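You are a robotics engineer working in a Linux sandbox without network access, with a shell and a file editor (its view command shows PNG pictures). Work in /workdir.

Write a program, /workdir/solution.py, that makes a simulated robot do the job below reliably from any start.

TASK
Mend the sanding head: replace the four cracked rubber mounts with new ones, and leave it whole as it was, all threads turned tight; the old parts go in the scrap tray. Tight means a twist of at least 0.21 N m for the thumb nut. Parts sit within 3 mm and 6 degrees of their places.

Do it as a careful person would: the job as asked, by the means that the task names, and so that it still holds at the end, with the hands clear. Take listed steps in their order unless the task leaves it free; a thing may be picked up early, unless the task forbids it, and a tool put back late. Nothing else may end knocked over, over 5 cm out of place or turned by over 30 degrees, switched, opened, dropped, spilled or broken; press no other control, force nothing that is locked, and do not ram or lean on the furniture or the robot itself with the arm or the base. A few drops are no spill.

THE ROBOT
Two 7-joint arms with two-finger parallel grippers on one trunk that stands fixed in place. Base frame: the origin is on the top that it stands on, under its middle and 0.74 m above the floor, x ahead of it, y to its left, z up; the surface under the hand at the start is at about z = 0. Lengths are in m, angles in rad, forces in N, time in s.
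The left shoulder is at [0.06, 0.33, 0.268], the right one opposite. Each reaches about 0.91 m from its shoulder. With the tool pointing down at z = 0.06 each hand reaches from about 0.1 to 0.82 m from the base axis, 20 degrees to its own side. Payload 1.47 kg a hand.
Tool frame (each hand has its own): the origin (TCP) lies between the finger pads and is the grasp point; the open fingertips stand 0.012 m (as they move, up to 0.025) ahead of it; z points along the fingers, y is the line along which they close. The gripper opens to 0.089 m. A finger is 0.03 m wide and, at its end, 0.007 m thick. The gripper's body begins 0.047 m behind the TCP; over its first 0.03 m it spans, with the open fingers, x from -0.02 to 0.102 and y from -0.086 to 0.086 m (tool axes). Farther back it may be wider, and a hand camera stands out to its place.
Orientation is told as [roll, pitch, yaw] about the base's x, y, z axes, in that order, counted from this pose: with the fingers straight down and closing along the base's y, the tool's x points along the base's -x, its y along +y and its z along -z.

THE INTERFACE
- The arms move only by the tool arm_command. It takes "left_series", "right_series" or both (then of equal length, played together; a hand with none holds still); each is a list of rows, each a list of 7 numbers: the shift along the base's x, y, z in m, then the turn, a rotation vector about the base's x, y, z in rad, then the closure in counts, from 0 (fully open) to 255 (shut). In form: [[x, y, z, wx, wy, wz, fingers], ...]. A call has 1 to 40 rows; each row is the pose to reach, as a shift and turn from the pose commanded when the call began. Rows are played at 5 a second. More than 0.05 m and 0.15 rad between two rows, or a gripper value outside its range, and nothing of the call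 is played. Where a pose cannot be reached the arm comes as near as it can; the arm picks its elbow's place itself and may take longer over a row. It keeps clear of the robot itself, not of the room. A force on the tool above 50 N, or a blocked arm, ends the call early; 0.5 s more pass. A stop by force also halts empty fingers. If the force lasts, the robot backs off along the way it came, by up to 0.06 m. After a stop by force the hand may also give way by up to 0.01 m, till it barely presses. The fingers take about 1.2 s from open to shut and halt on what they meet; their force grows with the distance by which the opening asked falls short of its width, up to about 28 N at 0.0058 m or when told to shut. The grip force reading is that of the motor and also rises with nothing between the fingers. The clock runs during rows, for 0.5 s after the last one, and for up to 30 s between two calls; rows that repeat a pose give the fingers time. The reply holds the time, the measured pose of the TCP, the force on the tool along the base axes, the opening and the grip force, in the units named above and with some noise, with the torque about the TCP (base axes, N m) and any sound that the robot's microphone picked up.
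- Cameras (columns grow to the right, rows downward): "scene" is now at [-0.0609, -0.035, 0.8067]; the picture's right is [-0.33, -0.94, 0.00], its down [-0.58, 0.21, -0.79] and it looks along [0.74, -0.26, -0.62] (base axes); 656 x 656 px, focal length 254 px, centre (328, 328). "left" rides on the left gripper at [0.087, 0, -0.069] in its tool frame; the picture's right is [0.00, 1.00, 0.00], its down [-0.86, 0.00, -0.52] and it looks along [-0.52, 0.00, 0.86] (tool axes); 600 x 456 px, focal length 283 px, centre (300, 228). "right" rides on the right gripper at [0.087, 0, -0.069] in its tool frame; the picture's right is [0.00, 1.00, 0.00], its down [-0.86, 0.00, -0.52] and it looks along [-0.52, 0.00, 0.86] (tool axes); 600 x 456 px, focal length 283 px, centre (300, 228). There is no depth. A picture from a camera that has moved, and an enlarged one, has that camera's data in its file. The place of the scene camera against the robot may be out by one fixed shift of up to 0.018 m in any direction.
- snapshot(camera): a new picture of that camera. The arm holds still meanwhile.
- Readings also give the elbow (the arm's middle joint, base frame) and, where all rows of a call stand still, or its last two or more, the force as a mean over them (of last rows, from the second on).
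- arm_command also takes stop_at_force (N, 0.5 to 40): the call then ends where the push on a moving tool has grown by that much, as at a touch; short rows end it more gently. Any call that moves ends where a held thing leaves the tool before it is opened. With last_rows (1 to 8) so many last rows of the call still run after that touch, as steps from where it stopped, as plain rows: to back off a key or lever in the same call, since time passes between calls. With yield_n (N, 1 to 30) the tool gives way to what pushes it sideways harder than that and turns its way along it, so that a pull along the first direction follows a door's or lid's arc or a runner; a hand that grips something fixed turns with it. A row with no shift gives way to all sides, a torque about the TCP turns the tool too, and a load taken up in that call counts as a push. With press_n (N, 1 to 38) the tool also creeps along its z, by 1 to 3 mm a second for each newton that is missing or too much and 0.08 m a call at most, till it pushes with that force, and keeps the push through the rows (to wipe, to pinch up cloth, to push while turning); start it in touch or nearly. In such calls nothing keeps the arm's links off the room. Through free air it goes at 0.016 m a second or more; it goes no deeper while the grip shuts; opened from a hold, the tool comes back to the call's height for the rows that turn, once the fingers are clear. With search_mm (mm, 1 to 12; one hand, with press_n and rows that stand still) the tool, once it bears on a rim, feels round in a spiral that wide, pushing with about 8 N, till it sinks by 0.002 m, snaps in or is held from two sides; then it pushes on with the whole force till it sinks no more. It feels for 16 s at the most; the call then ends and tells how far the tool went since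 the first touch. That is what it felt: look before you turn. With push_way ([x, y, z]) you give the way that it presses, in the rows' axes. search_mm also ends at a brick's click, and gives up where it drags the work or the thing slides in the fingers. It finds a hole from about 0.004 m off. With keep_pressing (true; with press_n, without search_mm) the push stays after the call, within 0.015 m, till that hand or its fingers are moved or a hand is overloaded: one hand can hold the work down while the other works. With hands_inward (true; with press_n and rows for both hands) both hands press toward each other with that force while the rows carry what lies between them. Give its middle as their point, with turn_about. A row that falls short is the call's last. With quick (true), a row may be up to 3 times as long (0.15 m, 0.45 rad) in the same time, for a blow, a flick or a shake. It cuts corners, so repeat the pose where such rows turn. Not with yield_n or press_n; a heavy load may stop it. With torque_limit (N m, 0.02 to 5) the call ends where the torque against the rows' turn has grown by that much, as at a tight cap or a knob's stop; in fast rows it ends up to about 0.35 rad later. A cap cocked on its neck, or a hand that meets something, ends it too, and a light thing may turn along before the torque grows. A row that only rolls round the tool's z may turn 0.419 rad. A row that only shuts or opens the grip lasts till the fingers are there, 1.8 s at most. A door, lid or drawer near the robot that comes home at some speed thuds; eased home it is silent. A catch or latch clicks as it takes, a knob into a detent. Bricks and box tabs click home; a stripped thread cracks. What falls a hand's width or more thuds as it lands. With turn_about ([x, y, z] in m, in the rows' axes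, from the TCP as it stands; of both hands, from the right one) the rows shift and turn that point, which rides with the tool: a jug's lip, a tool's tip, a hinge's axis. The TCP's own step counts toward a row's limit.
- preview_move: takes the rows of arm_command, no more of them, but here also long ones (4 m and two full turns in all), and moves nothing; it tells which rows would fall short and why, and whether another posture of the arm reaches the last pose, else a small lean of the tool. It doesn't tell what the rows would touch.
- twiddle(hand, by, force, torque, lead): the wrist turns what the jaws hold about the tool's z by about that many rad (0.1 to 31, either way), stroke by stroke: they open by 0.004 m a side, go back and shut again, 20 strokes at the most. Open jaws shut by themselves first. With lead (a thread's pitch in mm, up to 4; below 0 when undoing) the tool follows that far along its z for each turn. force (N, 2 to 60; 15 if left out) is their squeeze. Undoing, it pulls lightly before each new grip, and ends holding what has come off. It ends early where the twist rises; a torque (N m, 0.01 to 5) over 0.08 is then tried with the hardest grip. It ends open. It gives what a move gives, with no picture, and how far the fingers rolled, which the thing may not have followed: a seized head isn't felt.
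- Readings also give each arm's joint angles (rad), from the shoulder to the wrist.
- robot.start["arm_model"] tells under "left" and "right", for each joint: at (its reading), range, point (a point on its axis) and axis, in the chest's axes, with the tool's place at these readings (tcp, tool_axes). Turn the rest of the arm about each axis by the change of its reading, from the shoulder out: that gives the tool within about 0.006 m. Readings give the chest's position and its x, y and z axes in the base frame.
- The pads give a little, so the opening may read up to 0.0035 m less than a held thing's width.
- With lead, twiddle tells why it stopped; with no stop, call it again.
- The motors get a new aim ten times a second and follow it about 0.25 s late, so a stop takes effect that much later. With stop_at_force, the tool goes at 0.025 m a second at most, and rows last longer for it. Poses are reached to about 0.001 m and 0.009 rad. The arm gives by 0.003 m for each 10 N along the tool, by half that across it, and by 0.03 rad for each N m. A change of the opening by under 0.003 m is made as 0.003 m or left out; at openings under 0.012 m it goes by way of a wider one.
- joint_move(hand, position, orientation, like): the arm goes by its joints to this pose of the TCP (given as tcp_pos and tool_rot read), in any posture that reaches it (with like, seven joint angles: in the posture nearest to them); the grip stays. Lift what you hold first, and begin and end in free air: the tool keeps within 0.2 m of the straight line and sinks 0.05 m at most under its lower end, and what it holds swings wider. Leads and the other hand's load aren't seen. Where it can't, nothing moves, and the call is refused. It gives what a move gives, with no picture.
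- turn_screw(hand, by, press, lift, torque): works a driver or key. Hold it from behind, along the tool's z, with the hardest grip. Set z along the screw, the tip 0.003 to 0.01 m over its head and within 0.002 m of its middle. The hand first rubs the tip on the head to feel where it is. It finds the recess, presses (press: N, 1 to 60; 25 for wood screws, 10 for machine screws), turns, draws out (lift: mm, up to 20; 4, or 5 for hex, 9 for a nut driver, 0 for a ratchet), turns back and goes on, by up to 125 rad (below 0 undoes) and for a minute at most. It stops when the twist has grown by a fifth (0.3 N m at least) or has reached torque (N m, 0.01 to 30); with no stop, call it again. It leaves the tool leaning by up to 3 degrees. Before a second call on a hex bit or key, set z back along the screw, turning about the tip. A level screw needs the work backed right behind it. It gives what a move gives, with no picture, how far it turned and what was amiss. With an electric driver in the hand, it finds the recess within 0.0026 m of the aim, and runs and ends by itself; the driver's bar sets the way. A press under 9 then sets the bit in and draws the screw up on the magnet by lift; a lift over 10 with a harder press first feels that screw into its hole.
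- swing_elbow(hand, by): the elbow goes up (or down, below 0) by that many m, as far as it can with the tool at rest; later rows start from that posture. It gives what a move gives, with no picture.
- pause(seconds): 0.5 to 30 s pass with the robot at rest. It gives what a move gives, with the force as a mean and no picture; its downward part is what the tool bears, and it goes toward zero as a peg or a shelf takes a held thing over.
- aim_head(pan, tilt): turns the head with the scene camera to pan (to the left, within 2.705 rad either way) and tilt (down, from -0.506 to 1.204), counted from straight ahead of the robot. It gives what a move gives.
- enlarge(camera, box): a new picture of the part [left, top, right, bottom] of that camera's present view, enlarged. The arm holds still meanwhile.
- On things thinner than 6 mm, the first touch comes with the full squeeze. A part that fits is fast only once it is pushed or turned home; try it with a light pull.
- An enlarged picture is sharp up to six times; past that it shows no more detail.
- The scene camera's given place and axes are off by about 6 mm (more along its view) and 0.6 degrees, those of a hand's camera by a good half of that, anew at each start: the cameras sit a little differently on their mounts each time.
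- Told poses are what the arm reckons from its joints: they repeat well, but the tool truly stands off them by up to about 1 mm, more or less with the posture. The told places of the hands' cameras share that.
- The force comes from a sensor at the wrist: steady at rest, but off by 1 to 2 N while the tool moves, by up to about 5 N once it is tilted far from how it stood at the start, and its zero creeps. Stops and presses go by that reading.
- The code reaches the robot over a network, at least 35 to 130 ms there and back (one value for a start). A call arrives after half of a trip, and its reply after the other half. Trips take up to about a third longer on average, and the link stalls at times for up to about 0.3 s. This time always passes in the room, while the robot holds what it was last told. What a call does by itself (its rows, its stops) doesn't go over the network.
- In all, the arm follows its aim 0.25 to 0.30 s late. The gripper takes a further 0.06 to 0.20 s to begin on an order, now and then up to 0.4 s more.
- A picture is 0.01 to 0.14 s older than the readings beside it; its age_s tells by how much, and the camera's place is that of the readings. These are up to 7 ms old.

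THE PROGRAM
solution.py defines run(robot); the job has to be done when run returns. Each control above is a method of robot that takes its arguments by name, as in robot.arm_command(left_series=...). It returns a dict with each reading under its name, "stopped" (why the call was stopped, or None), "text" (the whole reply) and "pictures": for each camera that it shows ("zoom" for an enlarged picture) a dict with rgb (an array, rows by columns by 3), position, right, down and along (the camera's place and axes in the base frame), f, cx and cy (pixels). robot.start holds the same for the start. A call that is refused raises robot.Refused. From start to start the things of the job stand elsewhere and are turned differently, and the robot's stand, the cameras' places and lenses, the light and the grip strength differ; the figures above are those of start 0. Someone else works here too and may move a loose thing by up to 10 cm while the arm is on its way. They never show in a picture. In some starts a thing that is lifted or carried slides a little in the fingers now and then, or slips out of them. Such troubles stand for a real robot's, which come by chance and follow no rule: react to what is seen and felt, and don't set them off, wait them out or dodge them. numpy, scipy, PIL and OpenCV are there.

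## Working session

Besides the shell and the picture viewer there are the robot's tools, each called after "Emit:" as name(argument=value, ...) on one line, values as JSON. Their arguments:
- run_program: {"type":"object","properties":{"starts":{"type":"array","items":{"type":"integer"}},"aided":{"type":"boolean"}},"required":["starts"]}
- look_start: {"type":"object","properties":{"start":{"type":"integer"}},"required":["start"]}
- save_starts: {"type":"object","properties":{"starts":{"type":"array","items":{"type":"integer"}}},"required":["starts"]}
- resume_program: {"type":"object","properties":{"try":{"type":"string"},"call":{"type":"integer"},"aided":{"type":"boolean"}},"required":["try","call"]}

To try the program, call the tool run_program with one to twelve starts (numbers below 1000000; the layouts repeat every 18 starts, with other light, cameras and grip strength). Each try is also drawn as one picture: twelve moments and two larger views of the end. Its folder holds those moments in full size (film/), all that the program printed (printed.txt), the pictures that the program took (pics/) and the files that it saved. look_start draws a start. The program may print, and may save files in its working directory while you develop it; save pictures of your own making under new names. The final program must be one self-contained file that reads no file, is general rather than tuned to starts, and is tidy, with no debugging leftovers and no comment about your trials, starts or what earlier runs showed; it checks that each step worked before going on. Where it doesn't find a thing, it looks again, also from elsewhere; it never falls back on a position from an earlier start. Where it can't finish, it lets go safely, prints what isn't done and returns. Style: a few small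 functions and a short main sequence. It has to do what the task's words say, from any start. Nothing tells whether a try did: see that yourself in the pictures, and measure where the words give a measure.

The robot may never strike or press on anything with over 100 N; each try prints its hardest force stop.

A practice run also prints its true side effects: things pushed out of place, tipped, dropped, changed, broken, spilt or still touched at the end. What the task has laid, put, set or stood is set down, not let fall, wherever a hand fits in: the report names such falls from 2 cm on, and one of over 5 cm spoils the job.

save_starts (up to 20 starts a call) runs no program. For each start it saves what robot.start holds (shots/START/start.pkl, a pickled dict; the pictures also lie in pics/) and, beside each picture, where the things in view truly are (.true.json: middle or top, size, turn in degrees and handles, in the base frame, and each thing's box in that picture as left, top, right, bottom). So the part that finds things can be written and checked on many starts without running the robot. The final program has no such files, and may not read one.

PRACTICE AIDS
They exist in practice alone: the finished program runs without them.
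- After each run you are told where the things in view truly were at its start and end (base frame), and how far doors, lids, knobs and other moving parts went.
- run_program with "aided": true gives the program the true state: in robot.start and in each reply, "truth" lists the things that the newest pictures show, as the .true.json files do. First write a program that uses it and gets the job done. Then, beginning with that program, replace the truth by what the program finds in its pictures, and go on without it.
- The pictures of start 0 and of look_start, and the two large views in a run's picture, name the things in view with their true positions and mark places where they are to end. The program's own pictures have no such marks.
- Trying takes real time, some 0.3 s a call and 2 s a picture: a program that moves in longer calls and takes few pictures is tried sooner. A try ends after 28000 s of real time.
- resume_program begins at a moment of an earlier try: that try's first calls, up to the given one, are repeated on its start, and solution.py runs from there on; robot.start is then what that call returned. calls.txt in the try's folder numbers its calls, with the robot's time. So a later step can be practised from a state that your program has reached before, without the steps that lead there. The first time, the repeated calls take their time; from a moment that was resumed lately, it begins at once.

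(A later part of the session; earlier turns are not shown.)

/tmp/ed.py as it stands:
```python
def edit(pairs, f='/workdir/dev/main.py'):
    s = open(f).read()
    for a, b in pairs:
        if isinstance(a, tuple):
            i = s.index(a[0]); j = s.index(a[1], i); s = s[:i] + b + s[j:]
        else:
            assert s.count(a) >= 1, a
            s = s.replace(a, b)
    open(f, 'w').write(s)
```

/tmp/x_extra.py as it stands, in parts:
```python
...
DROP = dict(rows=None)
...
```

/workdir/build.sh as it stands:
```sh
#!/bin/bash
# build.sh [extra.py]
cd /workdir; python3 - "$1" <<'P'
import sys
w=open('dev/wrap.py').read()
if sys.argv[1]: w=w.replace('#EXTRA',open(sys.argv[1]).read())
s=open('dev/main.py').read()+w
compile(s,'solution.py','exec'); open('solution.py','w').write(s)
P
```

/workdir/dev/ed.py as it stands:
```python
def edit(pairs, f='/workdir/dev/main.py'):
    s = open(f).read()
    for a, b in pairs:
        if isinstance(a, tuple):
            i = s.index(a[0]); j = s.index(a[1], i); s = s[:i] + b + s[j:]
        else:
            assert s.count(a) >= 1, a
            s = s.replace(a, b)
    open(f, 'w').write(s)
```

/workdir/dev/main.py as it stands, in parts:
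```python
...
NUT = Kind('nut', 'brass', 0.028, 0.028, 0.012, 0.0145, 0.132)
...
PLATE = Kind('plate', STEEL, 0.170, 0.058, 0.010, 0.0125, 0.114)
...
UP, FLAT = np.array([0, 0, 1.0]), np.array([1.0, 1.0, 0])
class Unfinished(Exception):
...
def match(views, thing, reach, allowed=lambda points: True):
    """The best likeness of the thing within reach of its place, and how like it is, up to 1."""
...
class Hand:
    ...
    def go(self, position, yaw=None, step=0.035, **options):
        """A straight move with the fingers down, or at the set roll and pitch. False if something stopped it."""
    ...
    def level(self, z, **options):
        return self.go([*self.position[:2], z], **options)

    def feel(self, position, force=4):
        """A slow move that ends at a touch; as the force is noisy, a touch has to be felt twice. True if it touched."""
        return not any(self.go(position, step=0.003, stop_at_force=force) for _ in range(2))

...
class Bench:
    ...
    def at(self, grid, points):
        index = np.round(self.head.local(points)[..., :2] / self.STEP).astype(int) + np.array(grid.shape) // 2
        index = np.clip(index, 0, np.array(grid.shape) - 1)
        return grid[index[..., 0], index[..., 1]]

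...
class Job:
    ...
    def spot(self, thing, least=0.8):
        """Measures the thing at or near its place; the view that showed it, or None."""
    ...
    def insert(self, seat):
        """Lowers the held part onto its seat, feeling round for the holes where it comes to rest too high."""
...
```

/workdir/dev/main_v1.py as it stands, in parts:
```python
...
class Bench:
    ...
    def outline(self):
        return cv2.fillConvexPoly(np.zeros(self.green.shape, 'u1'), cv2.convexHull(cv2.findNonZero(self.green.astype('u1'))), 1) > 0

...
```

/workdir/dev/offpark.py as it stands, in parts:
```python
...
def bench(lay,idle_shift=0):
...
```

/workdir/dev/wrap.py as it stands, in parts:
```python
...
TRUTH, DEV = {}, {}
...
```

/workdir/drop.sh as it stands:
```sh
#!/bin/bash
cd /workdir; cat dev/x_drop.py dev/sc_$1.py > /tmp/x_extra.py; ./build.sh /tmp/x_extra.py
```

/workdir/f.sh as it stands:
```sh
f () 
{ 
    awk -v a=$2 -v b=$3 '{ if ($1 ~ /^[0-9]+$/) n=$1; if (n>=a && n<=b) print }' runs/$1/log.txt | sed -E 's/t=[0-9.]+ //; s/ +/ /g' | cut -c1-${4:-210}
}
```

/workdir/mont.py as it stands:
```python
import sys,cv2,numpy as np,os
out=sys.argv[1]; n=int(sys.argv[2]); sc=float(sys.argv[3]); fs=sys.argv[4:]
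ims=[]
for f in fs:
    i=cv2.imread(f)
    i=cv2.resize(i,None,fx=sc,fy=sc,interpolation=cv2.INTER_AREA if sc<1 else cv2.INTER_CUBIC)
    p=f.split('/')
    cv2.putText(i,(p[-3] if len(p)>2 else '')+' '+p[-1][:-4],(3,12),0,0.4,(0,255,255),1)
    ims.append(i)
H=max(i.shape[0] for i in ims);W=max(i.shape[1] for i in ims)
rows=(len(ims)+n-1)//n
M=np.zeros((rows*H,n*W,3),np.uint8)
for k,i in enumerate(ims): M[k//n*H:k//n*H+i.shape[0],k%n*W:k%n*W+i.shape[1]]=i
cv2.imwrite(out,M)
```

View /tmp/m.png

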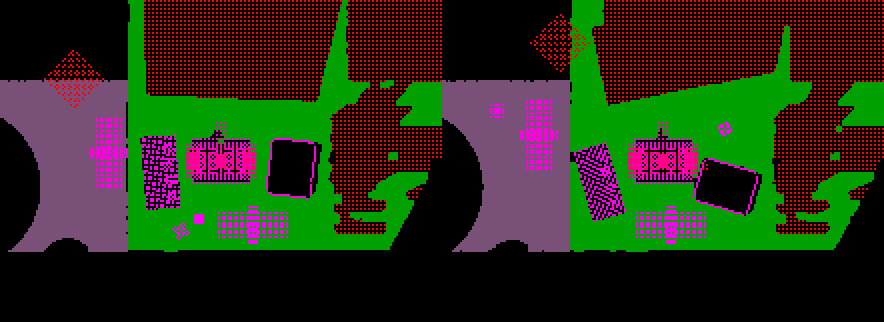

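```bash
cd /workdir; cat runs/0[23]*/log.txt | grep "^release" | awk '{k=$2; v=$NF; n[k]++; if (v>3||v<-4.6) s[k]=s[k]" "v} END{for(k in n) print k, n[k], s[k]}'; grep -c "" /dev/null; for d in runs/03[678]*; do awk '/^pick pad/{p=1} p&&/pop/{print FILENAME, $0; getline; print; p=0; exit}' $d/log.txt | sed -E 's/.*(start[0-9]+).*p=\[[^]]* ([0-9.]+) *\] r=.*/\1 z=\2/; s/ +T sanding p \[[^,]*,[^,]*, ([0-9.]+)\].*/pad \1/' | tr '\n' ' '; done; echo
```

```text
new 141  -7.3 -8.2
washer 79 
nut 83  -118.9 -118.8 -119.2
pad 141  -4.8 48.6 -5.2 12.6 12.4 -4.9 -5.7 -5.1 -5.2 -5.2 -5.1 -5.0 -5.1 -5.2 -5.0 -4.9 -5.1 -5.1 -5.7 -5.1 -5.2 -5.1 -5.0 -5.0 -5.6 -5.1 -5.1 -5.5 -6.0 -5.0 -4.8 5.3 -4.7 -5.1 -5.3 -5.0 -5.4 4.4 11.6
plate 78  5.8
lying 3 
old 166  -13.8
0
start56 z=0.1511 pad 0.136 start57 z=0.1511 pad 0.136 start58 z=0.1504 pad 0.135 start61 z=0.1517 pad 0.137 start63 z=0.1512 pad 0.136 start64 z=0.151 pad 0.136 start65 z=0.1515 pad 0.136 start66 z=0.1511 pad 0.136 start67 z=0.1507 pad 0.136 start68 z=0.1515 pad 0.136 start69 z=0.1513 pad 0.136 start70 z=0.1513 pad 0.136 start0 z=0.1508 pad 0.136 start1 z=0.1513 pad 0.136 start17 z=0.1508 pad 0.136 start5 z=0.1512 pad 0.136 start6 z=0.1514 pad 0.136 start8 z=0.151 pad 0.136 start0 z=0.1518 pad 0.125 start1 z=0.1505 pad 0.136 start17 z=0.1519 pad 0.136 start5 z=0.1514 pad 0.136 start6 z=0.1514 pad 0.136 start8 z=0.1516 pad 0.136 
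```

```bash
cd /workdir; python3 - <<'P'
import sys; sys.path.insert(0,'dev')
from ed import edit
edit([
("self.hand.position[2] > rest[2] + 0.012:","self.hand.position[2] > rest[2] + 0.02:"),
("""    def seat(self, kind""","""    def open_at(self, points):
        return self.at(self.ground & (cv2.dilate(self.clutter.astype('u1'), np.ones((7, 7))) == 0), points)

    def seat(self, kind"""),
("match([view], middle, reach, lambda points: bench.at(bench.ground & ~bench.clutter, points))","match([view], middle, reach, bench.open_at)"),
("if score > 0.3 and (view := self.spot(outline, 0.5)):","if score > 0.3 and (view := self.spot(outline, 0.5)) and bench.open_at(outline.top):"),
("""        self.hand.tilt = 0, slant
        if not self.hand.go(over):
            raise Unfinished('the hand cannot be tilted here')
        self.hand.level(z + 0.045)
        self.hand.feel(over * FLAT + z * UP, force)
""","""        self.hand.tilt = 0, slant
        if not (self.hand.go(over) and self.hand.level(z + 0.045)):
            raise Unfinished('the hand cannot be tilted here')
        self.hand.feel(over * FLAT + z * UP, force)
"""),
])
P
cat > dev/sc_hard.py <<'P'
_count = dict(n=0)
def _plan(thing):
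    _count['n'] += 1
    if _count['n'] == 1: random.seed(float(DEV['job'].bench.head.top[0]) + 2)
    return dict(lo=3, hi=18) if thing.kind in (NUT, PLATE) else None
DROP['plan'] = _plan
Job.scrap_old_mounts = Job.fit_new_mounts = _nothing
P
./drop.sh hard
```

```text
(no output)
```

Emit:
run_program(starts=[2,3,4,7,9,11,13,16], aided=true)

```text
start 2: the program ran to its end; ended at 509 s after 242 calls; force stops 5, the hardest at 66 N; side effects: none; picture: runs/039_start2/film.png
truly, at the start (base frame, m): new rubber mount middle [0.54, 0.275, 0.028], turned 61.0 degrees; new rubber mount middle [0.501, 0.297, 0.028], turned 61.0 degrees; new rubber mount middle [0.462, 0.319, 0.028], turned 61.0 degrees; new rubber mount middle [0.422, 0.341, 0.028], turned 61.0 degrees; pad plate middle [0.484, 0.435, 0.109], turned 45.0 degrees; sanding pad middle [0.484, 0.435, 0.124], turned 45.0 degrees; cracked rubber mount middle [0.453, 0.378, 0.092], turned 45.0 degrees; cracked rubber mount middle [0.428, 0.404, 0.092], turned 45.0 degrees; scrap tray top [0.588, 0.559, 0.004], turned -82.0 degrees; leaflet middle [-0.006, 0.459, 0.811], turned 45.0 degrees
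truly, at the end (base frame, m): new rubber mount middle [0.54, 0.275, 0.028], turned 61.0 degrees; new rubber mount middle [0.501, 0.297, 0.028], turned 61.0 degrees; new rubber mount middle [0.462, 0.319, 0.028], turned 61.0 degrees; new rubber mount middle [0.422, 0.341, 0.028], turned 61.0 degrees; pad plate middle [0.485, 0.435, 0.109], turned 45.0 degrees; thick washer middle [0.58, 0.325, 0.003], turned 45.0 degrees; sanding pad middle [0.357, 0.146, 0.017], turned -46.0 degrees; cracked rubber mount middle [0.453, 0.378, 0.092], turned 46.0 degrees; cracked rubber mount middle [0.428, 0.404, 0.092], turned 45.0 degrees; cracked rubber mount middle [0.541, 0.466, 0.092], turned 45.0 degrees; cracked rubber mount middle [0.516, 0.491, 0.092], turned 45.0 degrees; scrap tray top [0.588, 0.559, 0.004], turned -82.0 degrees; spares block middle [0.472, 0.291, 0.008], turned 61.0 degrees; scrap tray middle [0.588, 0.559, 0.015], turned -82.0 degrees; leaflet middle [0.287, 0.706, 0.133], turned 38.0 degrees; walnut panel middle [0.753, 0.626, 0.047], turned 45.0 degrees
Stopped: the arm is blocked or out of reach. Not done: take apart,  nothing,  nothing, put together

start 3: the program ran to its end; ended at 357 s after 131 calls; force stops 0; side effects: platen nut on the floor; picture: runs/039_start3/film.png
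truly, at the start (base frame, m): new rubber mount middle [0.46, 0.228, 0.028], turned 34.0 degrees; new rubber mount middle [0.435, 0.265, 0.028], turned 34.0 degrees; new rubber mount middle [0.409, 0.303, 0.028], turned 34.0 degrees; new rubber mount middle [0.384, 0.34, 0.028], turned 34.0 degrees; pad plate middle [0.484, 0.435, 0.109], turned 45.0 degrees; sanding pad middle [0.484, 0.435, 0.124], turned 45.0 degrees; cracked rubber mount middle [0.453, 0.378, 0.092], turned 45.0 degrees; cracked rubber mount middle [0.428, 0.404, 0.092], turned 45.0 degrees; scrap tray top [0.6, 0.567, 0.004], turned 54.0 degrees; leaflet middle [0.301, 0.653, 0.133], turned 38.0 degrees; spares block middle [0.405, 0.273, 0.008], turned 34.0 degrees; leaflet middle [-0.006, 0.459, 0.811], turned 45.0 degrees
truly, at the end (base frame, m): new rubber mount middle [0.46, 0.228, 0.028], turned 34.0 degrees; new rubber mount middle [0.435, 0.265, 0.028], turned 34.0 degrees; new rubber mount middle [0.409, 0.303, 0.028], turned 34.0 degrees; new rubber mount middle [0.384, 0.34, 0.028], turned 34.0 degrees; pad plate middle [0.484, 0.435, 0.109], turned 45.0 degrees; thick washer middle [0.484, 0.435, 0.117], turned 45.0 degrees; thumb nut middle [0.869, 0.085, -0.734], turned -13.0 degrees; sanding pad middle [0.346, 0.135, 0.017], turned -45.0 degrees; cracked rubber mount middle [0.541, 0.466, 0.092], turned 45.0 degrees; scrap tray top [0.6, 0.567, 0.004], turned 54.0 degrees; scrap tray middle [0.6, 0.567, 0.015], turned 54.0 degrees; panel rack middle [0.7, 0.679, 0.012], turned 45.0 degrees; spares block middle [0.405, 0.273, 0.008], turned 34.0 degrees; leaflet middle [0.301, 0.653, 0.133], turned 38.0 degrees
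Stopped: the nut was not found. Not done: take apart,  nothing,  nothing, put together

start 4: the program ran to its end; ended at 717 s after 335 calls; force stops 1, the hardest at 50 N; side effects: platen nut was dropped, not set down; platen was dropped, not set down; picture: runs/039_start4/film.png
truly, at the start (base frame, m): new rubber mount middle [0.307, -0.389, 0.028], turned -47.0 degrees; new rubber mount middle [0.339, -0.359, 0.028], turned -47.0 degrees; new rubber mount middle [0.372, -0.328, 0.028], turned -47.0 degrees; pad plate middle [0.506, -0.414, 0.109], turned -45.0 degrees; sanding pad middle [0.506, -0.414, 0.124], turned -45.0 degrees; scrap tray top [0.61, -0.56, 0.004], turned -40.0 degrees; leaflet middle [0.757, -0.207, 0.133], turned -49.0 degrees; spares block middle [0.309, -0.359, 0.008], turned -47.0 degrees; scrap tray middle [0.61, -0.56, 0.015], turned -40.0 degrees
truly, at the end (base frame, m): new rubber mount middle [0.274, -0.42, 0.028], turned -47.0 degrees; new rubber mount middle [0.307, -0.389, 0.028], turned -47.0 degrees; new rubber mount middle [0.339, -0.359, 0.028], turned -47.0 degrees; new rubber mount middle [0.372, -0.328, 0.028], turned -47.0 degrees; pad plate middle [0.506, -0.413, 0.109], turned -45.0 degrees; thick washer middle [0.505, -0.414, 0.117], turned -45.0 degrees; thumb nut middle [0.453, -0.332, 0.006], turned 41.0 degrees; sanding pad middle [0.407, -0.519, 0.017], turned -45.0 degrees; cracked rubber mount middle [0.449, -0.382, 0.092], turned -45.0 degrees; cracked rubber mount middle [0.475, -0.357, 0.092], turned -45.0 degrees; cracked rubber mount middle [0.562, -0.445, 0.092], turned -45.0 degrees; scrap tray top [0.61, -0.56, 0.004], turned -40.0 degrees; spares block middle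 [0.309, -0.359, 0.008], turned -47.0 degrees; leaflet middle [0.757, -0.207, 0.133], turned -49.0 degrees; scrap tray middle [0.61, -0.56, 0.015], turned -40.0 degrees
Stopped: the arm is blocked or out of reach. Not done: put together

start 7: the program ran to its end; ended at 1290 s after 657 calls; force stops 0; side effects: none; picture: runs/039_start7/film.png
truly, at the start (base frame, m): new rubber mount middle [0.492, 0.23, 0.028], turned 48.0 degrees; new rubber mount middle [0.459, 0.26, 0.028], turned 48.0 degrees; new rubber mount middle [0.425, 0.29, 0.028], turned 48.0 degrees; new rubber mount middle [0.391, 0.32, 0.028], turned 48.0 degrees; pad plate middle [0.484, 0.435, 0.109], turned 45.0 degrees; sanding pad middle [0.484, 0.435, 0.124], turned 45.0 degrees; cracked rubber mount middle [0.453, 0.378, 0.092], turned 45.0 degrees; cracked rubber mount middle [0.428, 0.404, 0.092], turned 45.0 degrees; cracked rubber mount middle [0.515, 0.491, 0.092], turned 45.0 degrees; scrap tray top [0.554, 0.579, 0.004], turned -98.0 degrees; leaflet middle [0.273, 0.698, 0.133], turned 40.0 degrees; leaflet middle [-0.006, 0.459, 0.811], turned 45.0 degrees
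truly, at the end (base frame, m): new rubber mount middle [0.492, 0.23, 0.028], turned 48.0 degrees; new rubber mount middle [0.459, 0.26, 0.028], turned 48.0 degrees; new rubber mount middle [0.425, 0.29, 0.028], turned 48.0 degrees; sanding pad middle [0.485, 0.435, 0.124], turned 45.0 degrees; spares block middle [0.428, 0.26, 0.008], turned 48.0 degrees; scrap tray middle [0.554, 0.579, 0.015], turned -98.0 degrees; leaflet middle [0.273, 0.698, 0.133], turned 40.0 degrees; walnut panel middle [0.682, 0.697, 0.047], turned 45.0 degrees; panel rack middle [0.7, 0.679, 0.012], turned 45.0 degrees

start 9: the program ran to its end; ended at 935 s after 492 calls; force stops 0; side effects: none; picture: runs/039_start9/film.png
truly, at the start (base frame, m): new rubber mount middle [0.494, 0.241, 0.028], turned 46.0 degrees; new rubber mount middle [0.462, 0.273, 0.028], turned 46.0 degrees; new rubber mount middle [0.429, 0.304, 0.028], turned 46.0 degrees; new rubber mount middle [0.397, 0.335, 0.028], turned 46.0 degrees; pad plate middle [0.484, 0.435, 0.109], turned 45.0 degrees; sanding pad middle [0.484, 0.435, 0.124], turned 45.0 degrees; cracked rubber mount middle [0.453, 0.378, 0.092], turned 45.0 degrees; cracked rubber mount middle [0.428, 0.404, 0.092], turned 45.0 degrees; cracked rubber mount middle [0.515, 0.492, 0.092], turned 45.0 degrees; scrap tray top [0.589, 0.58, 0.004], turned 54.0 degrees; leaflet middle [0.333, 0.609, 0.133], turned 42.0 degrees; spares block middle [0.431, 0.274, 0.008], turned 46.0 degrees; scrap tray middle [0.589, 0.58, 0.015], turned 54.0 degrees
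truly, at the end (base frame, m): new rubber mount middle [0.494, 0.241, 0.028], turned 46.0 degrees; new rubber mount middle [0.462, 0.273, 0.028], turned 46.0 degrees; new rubber mount middle [0.429, 0.304, 0.028], turned 46.0 degrees; new rubber mount middle [0.397, 0.335, 0.028], turned 46.0 degrees; pad plate middle [0.484, 0.435, 0.109], turned 45.0 degrees; thick washer middle [0.484, 0.434, 0.117], turned 44.0 degrees; thumb nut middle [0.559, 0.347, 0.014], turned -135.0 degrees; sanding pad middle [0.359, 0.145, 0.017], turned -45.0 degrees; cracked rubber mount middle [0.453, 0.378, 0.092], turned 45.0 degrees; cracked rubber mount middle [0.428, 0.404, 0.092], turned 45.0 degrees; spares block middle [0.431, 0.274, 0.008], turned 46.0 degrees; scrap tray middle [0.589, 0.58, 0.015], turned 54.0 degrees; leaflet middle [0.333, 0.609, 0.133], turned 42.0 degrees; walnut panel middle [0.753, 0.626, 0.047], turned 45.0 degrees
Stopped: the nut was not found. Not done: put together

start 11: the program ran to its end; ended at 662 s after 312 calls; force stops 0; side effects: none; picture: runs/039_start11/film.png
truly, at the start (base frame, m): new rubber mount middle [0.353, -0.331, 0.028], turned -45.0 degrees; new rubber mount middle [0.385, -0.299, 0.028], turned -45.0 degrees; new rubber mount middle [0.416, -0.267, 0.028], turned -45.0 degrees; new rubber mount middle [0.448, -0.236, 0.028], turned -45.0 degrees; pad plate middle [0.506, -0.414, 0.109], turned -45.0 degrees; sanding pad middle [0.506, -0.414, 0.124], turned -45.0 degrees; cracked rubber mount middle [0.449, -0.383, 0.092], turned -45.0 degrees; cracked rubber mount middle [0.474, -0.357, 0.092], turned -45.0 degrees; cracked rubber mount middle [0.537, -0.47, 0.092], turned -45.0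 degrees; scrap tray top [0.593, -0.554, 0.004], turned 147.0 degrees; spares block middle [0.386, -0.269, 0.008], turned -45.0 degrees; leaflet middle [0.693, -0.246, 0.133], turned -46.0 degrees
truly, at the end (base frame, m): new rubber mount middle [0.353, -0.331, 0.028], turned -45.0 degrees; new rubber mount middle [0.385, -0.299, 0.028], turned -45.0 degrees; new rubber mount middle [0.416, -0.267, 0.028], turned -45.0 degrees; new rubber mount middle [0.448, -0.236, 0.028], turned -45.0 degrees; pad plate middle [0.51, -0.419, 0.134], turned -44.0 degrees; thick washer middle [0.683, -0.478, 0.003], turned -135.0 degrees; thumb nut middle [0.449, -0.627, 0.006], turned -71.0 degrees; sanding pad middle [0.269, -0.212, 0.017], turned 45.0 degrees; cracked rubber mount middle [0.449, -0.382, 0.092], turned -45.0 degrees; cracked rubber mount middle [0.475, -0.357, 0.092], turned -45.0 degrees; scrap tray top [0.593, -0.554, 0.004], turned 147.0 degrees; leaflet middle [0.693, -0.246, 0.133], turned -46.0 degrees; scrap tray middle [0.593, -0.554, 0.015], turned 147.0 degrees; spares block middle [0.386, -0.269, 0.008], turned -45.0 degrees; walnut panel middle [0.767, -0.612, 0.047], turned -45.0 degrees; walnut panel middle [0.803, -0.576, 0.047], turned -45.0 degrees
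Stopped: the plate was not found. Not done: put together

start 13: the program ran to its end; ended at 1151 s after 482 calls; force stops 0; side effects: none; picture: runs/039_start13/film.png
truly, at the start (base frame, m): new rubber mount middle [0.331, -0.321, 0.028], turned -50.0 degrees; new rubber mount middle [0.366, -0.292, 0.028], turned -50.0 degrees; new rubber mount middle [0.4, -0.263, 0.028], turned -50.0 degrees; new rubber mount middle [0.434, -0.233, 0.028], turned -50.0 degrees; pad plate middle [0.47, -0.378, 0.109], turned -45.0 degrees; sanding pad middle [0.47, -0.378, 0.124], turned -45.0 degrees; cracked rubber mount middle [0.414, -0.347, 0.092], turned -45.0 degrees; cracked rubber mount middle [0.439, -0.322, 0.092], turned -45.0 degrees; cracked rubber mount middle [0.501, -0.435, 0.092], turned -45.0 degrees; cracked rubber mount middle [0.527, -0.409, 0.092], turned -45.0 degrees; scrap tray top [0.569, -0.496, 0.004], turned 114.0 degrees; spares block middle [0.37, -0.262, 0.008], turned -50.0 degrees; leaflet middle [0.683, -0.211, 0.133], turned -56.0 degrees; scrap tray middle [0.569, -0.496, 0.015], turned 114.0 degrees
truly, at the end (base frame, m): new rubber mount middle [0.331, -0.321, 0.028], turned -50.0 degrees; new rubber mount middle [0.366, -0.292, 0.028], turned -50.0 degrees; new rubber mount middle [0.4, -0.263, 0.028], turned -50.0 degrees; new rubber mount middle [0.434, -0.233, 0.028], turned -50.0 degrees; pad plate middle [0.471, -0.379, 0.109], turned -45.0 degrees; sanding pad middle [0.471, -0.379, 0.124], turned -45.0 degrees; cracked rubber mount middle [0.414, -0.347, 0.092], turned -45.0 degrees; cracked rubber mount middle [0.439, -0.322, 0.092], turned -45.0 degrees; cracked rubber mount middle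 [0.527, -0.409, 0.092], turned -45.0 degrees; spares block middle [0.37, -0.262, 0.008], turned -50.0 degrees; scrap tray middle [0.569, -0.496, 0.015], turned 114.0 degrees; leaflet middle [0.683, -0.211, 0.133], turned -56.0 degrees; walnut panel middle [0.696, -0.612, 0.047], turned -45.0 degrees; walnut panel middle [0.732, -0.576, 0.047], turned -45.0 degrees; walnut panel middle [0.661, -0.647, 0.047], turned -45.0 degrees; walnut panel middle [0.767, -0.541, 0.047], turned -45.0 degrees

start 16: the program ran to its end; ended at 1008 s after 425 calls; force stops 0; side effects: none; picture: runs/039_start16/film.png
truly, at the start (base frame, m): new rubber mount middle [0.359, -0.329, 0.028], turned -65.0 degrees; new rubber mount middle [0.4, -0.31, 0.028], turned -65.0 degrees; new rubber mount middle [0.441, -0.291, 0.028], turned -65.0 degrees; new rubber mount middle [0.481, -0.272, 0.028], turned -65.0 degrees; pad plate middle [0.506, -0.414, 0.109], turned -45.0 degrees; sanding pad middle [0.506, -0.414, 0.124], turned -45.0 degrees; cracked rubber mount middle [0.449, -0.383, 0.092], turned -45.0 degrees; cracked rubber mount middle [0.474, -0.357, 0.092], turned -45.0 degrees; scrap tray top [0.58, -0.565, 0.004], turned -63.0 degrees; spares block middle [0.412, -0.282, 0.008], turned -65.0 degrees; leaflet middle [0.693, -0.237, 0.133], turned -39.0 degrees
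truly, at the end (base frame, m): new rubber mount middle [0.359, -0.329, 0.028], turned -65.0 degrees; new rubber mount middle [0.4, -0.31, 0.028], turned -65.0 degrees; new rubber mount middle [0.441, -0.291, 0.028], turned -65.0 degrees; new rubber mount middle [0.481, -0.272, 0.028], turned -65.0 degrees; pad plate middle [0.506, -0.414, 0.109], turned -45.0 degrees; sanding pad middle [0.506, -0.414, 0.124], turned -45.0 degrees; cracked rubber mount middle [0.449, -0.383, 0.092], turned -45.0 degrees; cracked rubber mount middle [0.475, -0.357, 0.092], turned -45.0 degrees; scrap tray top [0.58, -0.565, 0.004], turned -63.0 degrees; spares block middle [0.412, -0.282, 0.008], turned -65.0 degrees; leaflet middle [0.693, -0.237, 0.133], turned -39.0 degrees; scrap tray middle [0.58, -0.565, 0.015], turned -63.0 degrees; walnut panel middle [0.732, -0.647, 0.047], turned -45.0 degrees; walnut panel middle [0.767, -0.612, 0.047], turned -45.0 degrees; walnut panel middle [0.696, -0.682, 0.047], turned -45.0 degrees; walnut panel middle [0.803, -0.576, 0.047], turned -45.0 degrees
```

```bash
cd /workdir; python3 ev.py 039 200 | grep -v "^    [0-9]* \(spot\|FOUND\|SEARCH\)\|not in the fingers in \(pick\|set_down\|insert\)\|heard: thud\|release" | cut -c1-125 | awk '/^==/{n=0} {n++; if(n<26) print}'
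```

```text
== 039_start2 END calls 242 real 296 t=508.2 searches 0 homes 0 err mean 2.8
    102 DROP nut row 4 of 9
    158 DELIVERED nut
    182 DROP plate row 0 of 1
    224 NOSPOT plate score 0.79 share 0.00 err [-5.9 -2.7] yaw 0.5 tilt 0 moved 10.3
    224 GRAB plate [0.4678 0.4316 0.1279]
    231 [pick plate] w=0.0076 stopped in row 3 (left hand): the force on the tool passed its limit at 58 N (the readings are 
    231 grabbed 0.0076
    231 LAY plate [0.6754 0.4208 0.01  ]
    232 [pick plate] w=0.0076 stopped in row 2 (left hand): the force on the tool passed its limit at 50 N (the readings are 
    233 [pick plate] w=0.0076 stopped in row 3 (left hand): the force on the tool passed its limit at 63 N (the readings are 
    234 RAISE Unfinished the arm is blocked or out of reach in lay_flat
    234 PRINT Stopped: the arm is blocked or out of reach. Not done: take apart,  nothing,  nothing, put together
    235 [pick plate] w=0.0076 stopped in row 2 (left hand): the force on the tool passed its limit at 56 N (the readings are 
    236 [pick plate] w=0.0076 stopped in row 3 (left hand): the force on the tool passed its limit at 66 N (the readings are 
== 039_start3 END calls 131 real 213 t=357.0 searches 0 homes 0 err mean 0.8
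    103 DROP nut row 5 of 10
    129 RAISE Unfinished the nut was not found in search
    129 PRINT Stopped: the nut was not found. Not done: take apart,  nothing,  nothing, put together
== 039_start4 END calls 335 real 423 t=716.9 searches 0 homes 2 err mean 1.0
    79 DROP nut row 11 of 12
    128 DELIVERED nut
    152 DROP plate row 5 of 6
    202 DELIVERED plate
    215 DROP plate row 0 of 6
    272 DELIVERED plate
    307 DROP nut row 7 of 12
    333 [insert nut] w=0.0 stopped in row 3 (right hand): the force on the tool passed its limit at 50 N (the readings are fr
    333 RAISE Unfinished the arm is blocked or out of reach in transfer
    333 PRINT Stopped: the arm is blocked or out of reach. Not done: put together
== 039_start7 END calls 657 real 733 t=1290.0 searches 0 homes 4 err mean 1.9
    102 DROP nut row 7 of 8
    151 RAISE Lost the nut is not where it was seen in pick
    199 RAISE Lost the nut is not where it was seen in pick
    247 RAISE Lost the nut is not where it was seen in pick
    303 DELIVERED nut
    329 DROP plate row 0 of 3
    357 NOSPOT plate score 0.14 share 0.09 err [ 40.9 133.8] yaw 1.8 tilt 0 moved 0.0
    400 DELIVERED plate
    414 DROP plate row 4 of 5
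    482 DELIVERED plate
    520 DROP nut row 0 of 1
    621 DELIVERED nut
== 039_start9 END calls 492 real 542 t=934.6 searches 1 homes 2 err mean 0.8
    97 DROP nut row 0 of 1
    157 DELIVERED nut
    184 DROP plate row 2 of 4
    240 DELIVERED plate
    250 RAISE Lost the plate is not where it was seen in pick
    297 DROP plate row 4 of 5
    360 DELIVERED plate
    397 DROP nut row 1 of 3
    435 NOSPOT nut score 0.51 share 0.29 err [ 1.  -0.3] yaw -0.0 tilt 90 moved 2.3
    435 GRAB nut [0.5504 0.3151 0.0264]
    443 grabbed 0.0267
    443 LAY nut [0.5592 0.3467 0.012 ]
    455 NOSPOT nut score 0.50 share 0.29 err [0.  0.2] yaw 0.0 tilt 90 moved 0.5
    455 RAISE Lost the nut is not where it was left in pick
    481 NOSPOT nut score 0.47 share 0.29 err [-0.2 -0.6] yaw 0.0 tilt 90 moved 0.6
    484 NOSPOT nut score 0.47 share 0.29 err [-0.2 -1. ] yaw 0.0 tilt 90 moved 2.1
    487 NOSPOT nut score 0.44 share 0.29 err [-0.6 -1. ] yaw 0.0 tilt 90 moved 2.8
    490 NOSPOT nut score 0.47 share 0.29 err [-0.1 -1. ] yaw 0.0 tilt 90 moved 1.2
    490 RAISE Unfinished the nut was not found in search
    490 PRINT Stopped: the nut was not found. Not done: put together
== 039_start11 END calls 312 real 383 t=662.2 searches 0 homes 0 err mean 2.8
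    76 DROP nut row 5 of 22
    124 DELIVERED nut
    146 DROP plate row 2 of 5
    169 NOSPOT plate score 0.00 share 0.00 err [-445.1  123.8] yaw 19.8 tilt 0 moved 0.0
    174 NOSPOT plate score 0.13 share 0.10 err [74.4 24.1] yaw -0.2 tilt 0 moved 0.0
    190 NOSPOT plate score 0.73 share 0.00 err [-2.6  6.2] yaw -0.3 tilt 0 moved 7.6
    190 GRAB plate [ 0.4966 -0.4102  0.1304]
    195 [pick plate] w=0.0076 stopped in row 1 (right hand): the held thing left the tool; the commanded pose is now the meas
    195 RAISE Lost the plate is not in the fingers in grab
    215 [pick plate] w=0.0888 right hand out of reach, approached as far as the arm can: row 8 (row 8: joint 1, 7 at its end 
    215 RAISE Unfinished the arm is blocked or out of reach in spot
    254 DELIVERED plate
    268 DROP plate row 0 of 1
    290 [insert plate] w=0.0888 right hand out of reach, approached as far as the arm can: row 8 (row 8: joint 1, 7 at its en
    290 RAISE Unfinished the arm is blocked or out of reach in spot
    300 NOSPOT plate score 0.44 share 0.30 err [ -8.3 -21.9] yaw 9.7 tilt 21 moved 31.5
    303 NOSPOT plate score 0.00 share 0.00 err [-428.3  117.4] yaw 43.7 tilt 21 moved 0.0
    310 NOSPOT plate score 0.44 share 0.19 err [15.3  8.4] yaw -3.8 tilt 21 moved 34.5
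    310 RAISE Unfinished the plate was not found in search
    310 PRINT Stopped: the plate was not found. Not done: put together
== 039_start13 END calls 482 real 673 t=1151.3 searches 0 homes 4 err mean 0.9
    75 DROP nut row 3 of 4
    97 DELIVERED nut
    121 DROP plate row 3 of 5
    171 DELIVERED plate
    184 [pick plate] w=0.0097 stopped in row 5 (right hand): the held thing left the tool; the commanded pose is now the meas
    226 DROP plate row 3 of 5
    267 RAISE Lost the plate is not where it was seen in pick
    324 DELIVERED plate
    359 DROP nut row 4 of 5
    454 DELIVERED nut
== 039_start16 END calls 425 real 602 t=1008.1 searches 0 homes 4 err mean 0.8
    75 DROP nut row 0 of 1
    123 DELIVERED nut
    148 DROP plate row 2 of 4
    198 DELIVERED plate
    211 DROP plate row 0 of 5
    268 DELIVERED plate
    303 DROP nut row 2 of 12
    397 DELIVERED nut
```

```bash
cd /workdir; source f.sh; f 039_start4 327 333 170 | grep -v pause; echo; f 039_start7 140 151 170 | grep -v "pause\|enlarge"; echo; f 039_start9 246 250 170; echo; f 039_start13 262 267 170;  last() { ls runs/$1/pics/*_zoom.png | tail -$2 | head -1; }; ls runs/039_start7/pics/*zoom.png | sed -n 5,9p; python3 mont.py /tmp/m.png 3 0.6 $(last 039_start4 1) $(ls runs/039_start7/pics/*zoom.png | sed -n 6p) $(last 039_start11 1) $(last 039_start11 2) $(last 039_start9 1) $(last 039_start2 1)
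```

```text
 327 arm_com p=[ 0.403 -0.2806 0.1904] r=[-0.002 0.003 2.353] F=[ 0.1 -0.2 -0.7] w=0.0888 q=[ 2.54 0.5 -2.45 2.52 0.36 1.04 0.63] 
 329 enlarge
spot nut score 0.74 share 0.77 err [-0.3 0.4] yaw 0.0 tilt 0 moved 1.7
FOUND nut [ 0.4527 -0.3316 0.012 ] err [-0.3 0.4] yaw 0.0 tilt 0
 330 arm_com p=[ 0.4034 -0.281 0.1905] r=[-0.002 0.002 2.353] F=[ 0.2 -0.3 -1. ] w=0.0888 q=[ 2.54 0.49 -2.45 2.51 0.36 1.04 0.63] 
 331 arm_com p=[ 0.4029 -0.2811 0.1905] r=[0.004 0.002 2.353] F=[ 0.3 -0.2 -0.9] w=0.0 q=[ 2.53 0.49 -2.44 2.51 0.35 1.05 0.64] 
 332 arm_com p=[ 0.4532 -0.3319 0.19 ] r=[ 0. 0. -1.574] F=[ 0. 0. -0.6] w=0.0 q=[ 2.51 0.26 -2.54 2.38 0.17 0.99 -1.71] 
 333 arm_com p=[ 0.4533 -0.3316 0.1383] r=[-0.003 0.002 -1.576] F=[-2.3 0.5 3.4] w=0.0 q=[ 2.46 0.16 -2.47 2.45 0.13 0.82 -1.67] ['stopped in row 3 (right hand): the forc
 T pad plate [0.506, -0.413, 0.109] y-45.0 t0
RAISE Unfinished the arm is blocked or out of reach in transfer
PRINT Stopped: the arm is blocked or out of reach. Not done: put together

 140 swing_e p=[0.5115 0.363 0.1901] r=[-0.004 0.004 2.351] F=[-0.6 -0.1 -0.2] w=0.0 q=[-1.71 -0.56 1.46 2.14 0.62 1.15 -1.34] {'by': -0.03} 
 141 arm_com p=[0.4623 0.4115 0.1898] r=[0. 0.002 2.353] F=[-1. 0.1 -0.7] w=0.0 q=[-1.59 -0.58 1.25 2.29 0.61 1.14 -1.47] 
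spot nut score 0.85 share 1.00 err [-0.9 1. ] yaw 0.0 tilt 0 moved 0.4
pick nut
 144 arm_com p=[0.4628 0.4112 0.1902] r=[ 0.004 -0.002 2.353] F=[-0.4 -0.1 -0.2] w=0.0 q=[-1.6 -0.57 1.26 2.28 0.6 1.14 -1.47] 
spot nut score 0.85 share 1.00 err [-0.8 1.1] yaw 0.0 tilt 0 moved 0.2
 147 arm_com p=[0.5119 0.3628 0.1897] r=[ 0.004 -0.003 2.353] F=[-0.2 -0.2 0. ] w=0.0 q=[-1.72 -0.56 1.48 2.13 0.62 1.16 -1.33] 
 148 arm_com p=[0.5117 0.3629 0.1897] r=[ 0.004 -0.002 2.353] F=[-0.3 -0.1 -0.1] w=0.0417 q=[-1.72 -0.56 1.48 2.13 0.62 1.16 -1.33] 
 149 arm_com p=[0.5105 0.3639 0.0462] r=[ 0.004 -0.003 2.353] F=[-0.5 -0.1 -0.1] w=0.0417 q=[-2.05 -0.67 1.95 2.24 0.88 0.84 -1.48] {'stop_at_force': 10} 
 150 arm_com p=[0.5114 0.3636 0.0321] r=[-0.005 -0.002 2.353] F=[-0.5 -0.1 0.1] w=0.0417 q=[-2.08 -0.69 2. 2.24 0.92 0.81 -1.5 ] {'stop_at_force': 6} ["stopped in row 7 (
 151 arm_com p=[0.5113 0.3635 0.032 ] r=[-0.003 -0.002 2.353] F=[-0.1 -0.1 0.5] w=0.0417 q=[-2.08 -0.69 2. 2.24 0.92 0.81 -1.5 ] {'stop_at_force': 6} ["stopped in row 3 (
RAISE Lost the nut is not where it was seen in pick

 246 arm_com p=[0.6961 0.4433 0.1896] r=[ 0. -0.003 -2.358] F=[-0.2 -0.2 0.4] w=0.0716 q=[-2.65 -1.21 1.6 1.14 1.23 1.69 0.12] 
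 247 arm_com p=[0.696 0.4432 0.1897] r=[ 0.002 -0.003 -2.359] F=[-0.3 0.2 1. ] w=0.0716 q=[-2.65 -1.21 1.6 1.14 1.23 1.69 0.12] 
 248 arm_com p=[0.6965 0.4434 0.0447] r=[ 0.002 -0.003 -2.359] F=[0.4 0. 0.5] w=0.0716 q=[-2.59 -1.4 1.72 1.3 1.37 1.48 0.05] {'stop_at_force': 10} 
 T pad plate [0.638, 0.455, 0.005] y45.0 t0
 249 arm_com p=[0.6966 0.4433 0.0277] r=[ 0. -0.003 -2.359] F=[-0.1 -0.4 1.8] w=0.0719 q=[-2.59 -1.43 1.74 1.3 1.39 1.45 0.05] {'stop_at_force': 6} ["stopped in row 8 (le
 250 arm_com p=[0.6968 0.4432 0.0277] r=[ 0. -0.003 -2.359] F=[-0.5 -0.8 2. ] w=0.0719 q=[-2.59 -1.43 1.74 1.3 1.38 1.45 0.05] {'stop_at_force': 6} ["stopped in row 2 (le
RAISE Lost the plate is not where it was seen in pick

 262 enlarge
spot plate score 0.89 share 0.54 err [-0.9 0.3] yaw -0.7 tilt 0 moved 0.2
 263 arm_com p=[ 0.3761 -0.5189 0.1899] r=[ 0.004 -0.002 2.326] F=[-1. 0.6 -0.2] w=0.0 q=[ 0.55 -0.56 -0.99 2.43 -0.52 1.1 0.7 ] 
 264 arm_com p=[ 0.3765 -0.5189 0.1898] r=[ 0.004 -0.002 2.326] F=[-0.4 0.2 -0.2] w=0.072 q=[ 0.55 -0.55 -0.99 2.43 -0.52 1.1 0.7 ] 
 265 arm_com p=[ 0.3756 -0.5187 0.0441] r=[ 0.002 -0.002 2.325] F=[-0.3 0.3 0. ] w=0.072 q=[ 1.22 -0.22 -1.81 2.6 -0.43 0.53 0.59] {'stop_at_force': 10} 
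 T pad plate [0.43, -0.519, 0.005] y-46.0 t0
 266 arm_com p=[ 0.3768 -0.5197 0.0276] r=[0. 0. 2.325] F=[-0.5 -0.4 1.2] w=0.0724 q=[ 1.38 -0.28 -2. 2.59 -0.55 0.5 0.68] {'stop_at_force': 6} ["stopped in row 8 (right 
 267 arm_com p=[ 0.3772 -0.5187 0.0271] r=[-0.007 0.002 2.327] F=[-0.5 0.4 3.4] w=0.0728 q=[ 1.37 -0.28 -1.99 2.59 -0.56 0.49 0.68] {'stop_at_force': 6} ["stopped in row 
RAISE Lost the plate is not where it was seen in pick
runs/039_start7/pics/171_zoom.png
runs/039_start7/pics/174_zoom.png
runs/039_start7/pics/210_zoom.png
runs/039_start7/pics/222_zoom.png
runs/039_start7/pics/225_zoom.png
```

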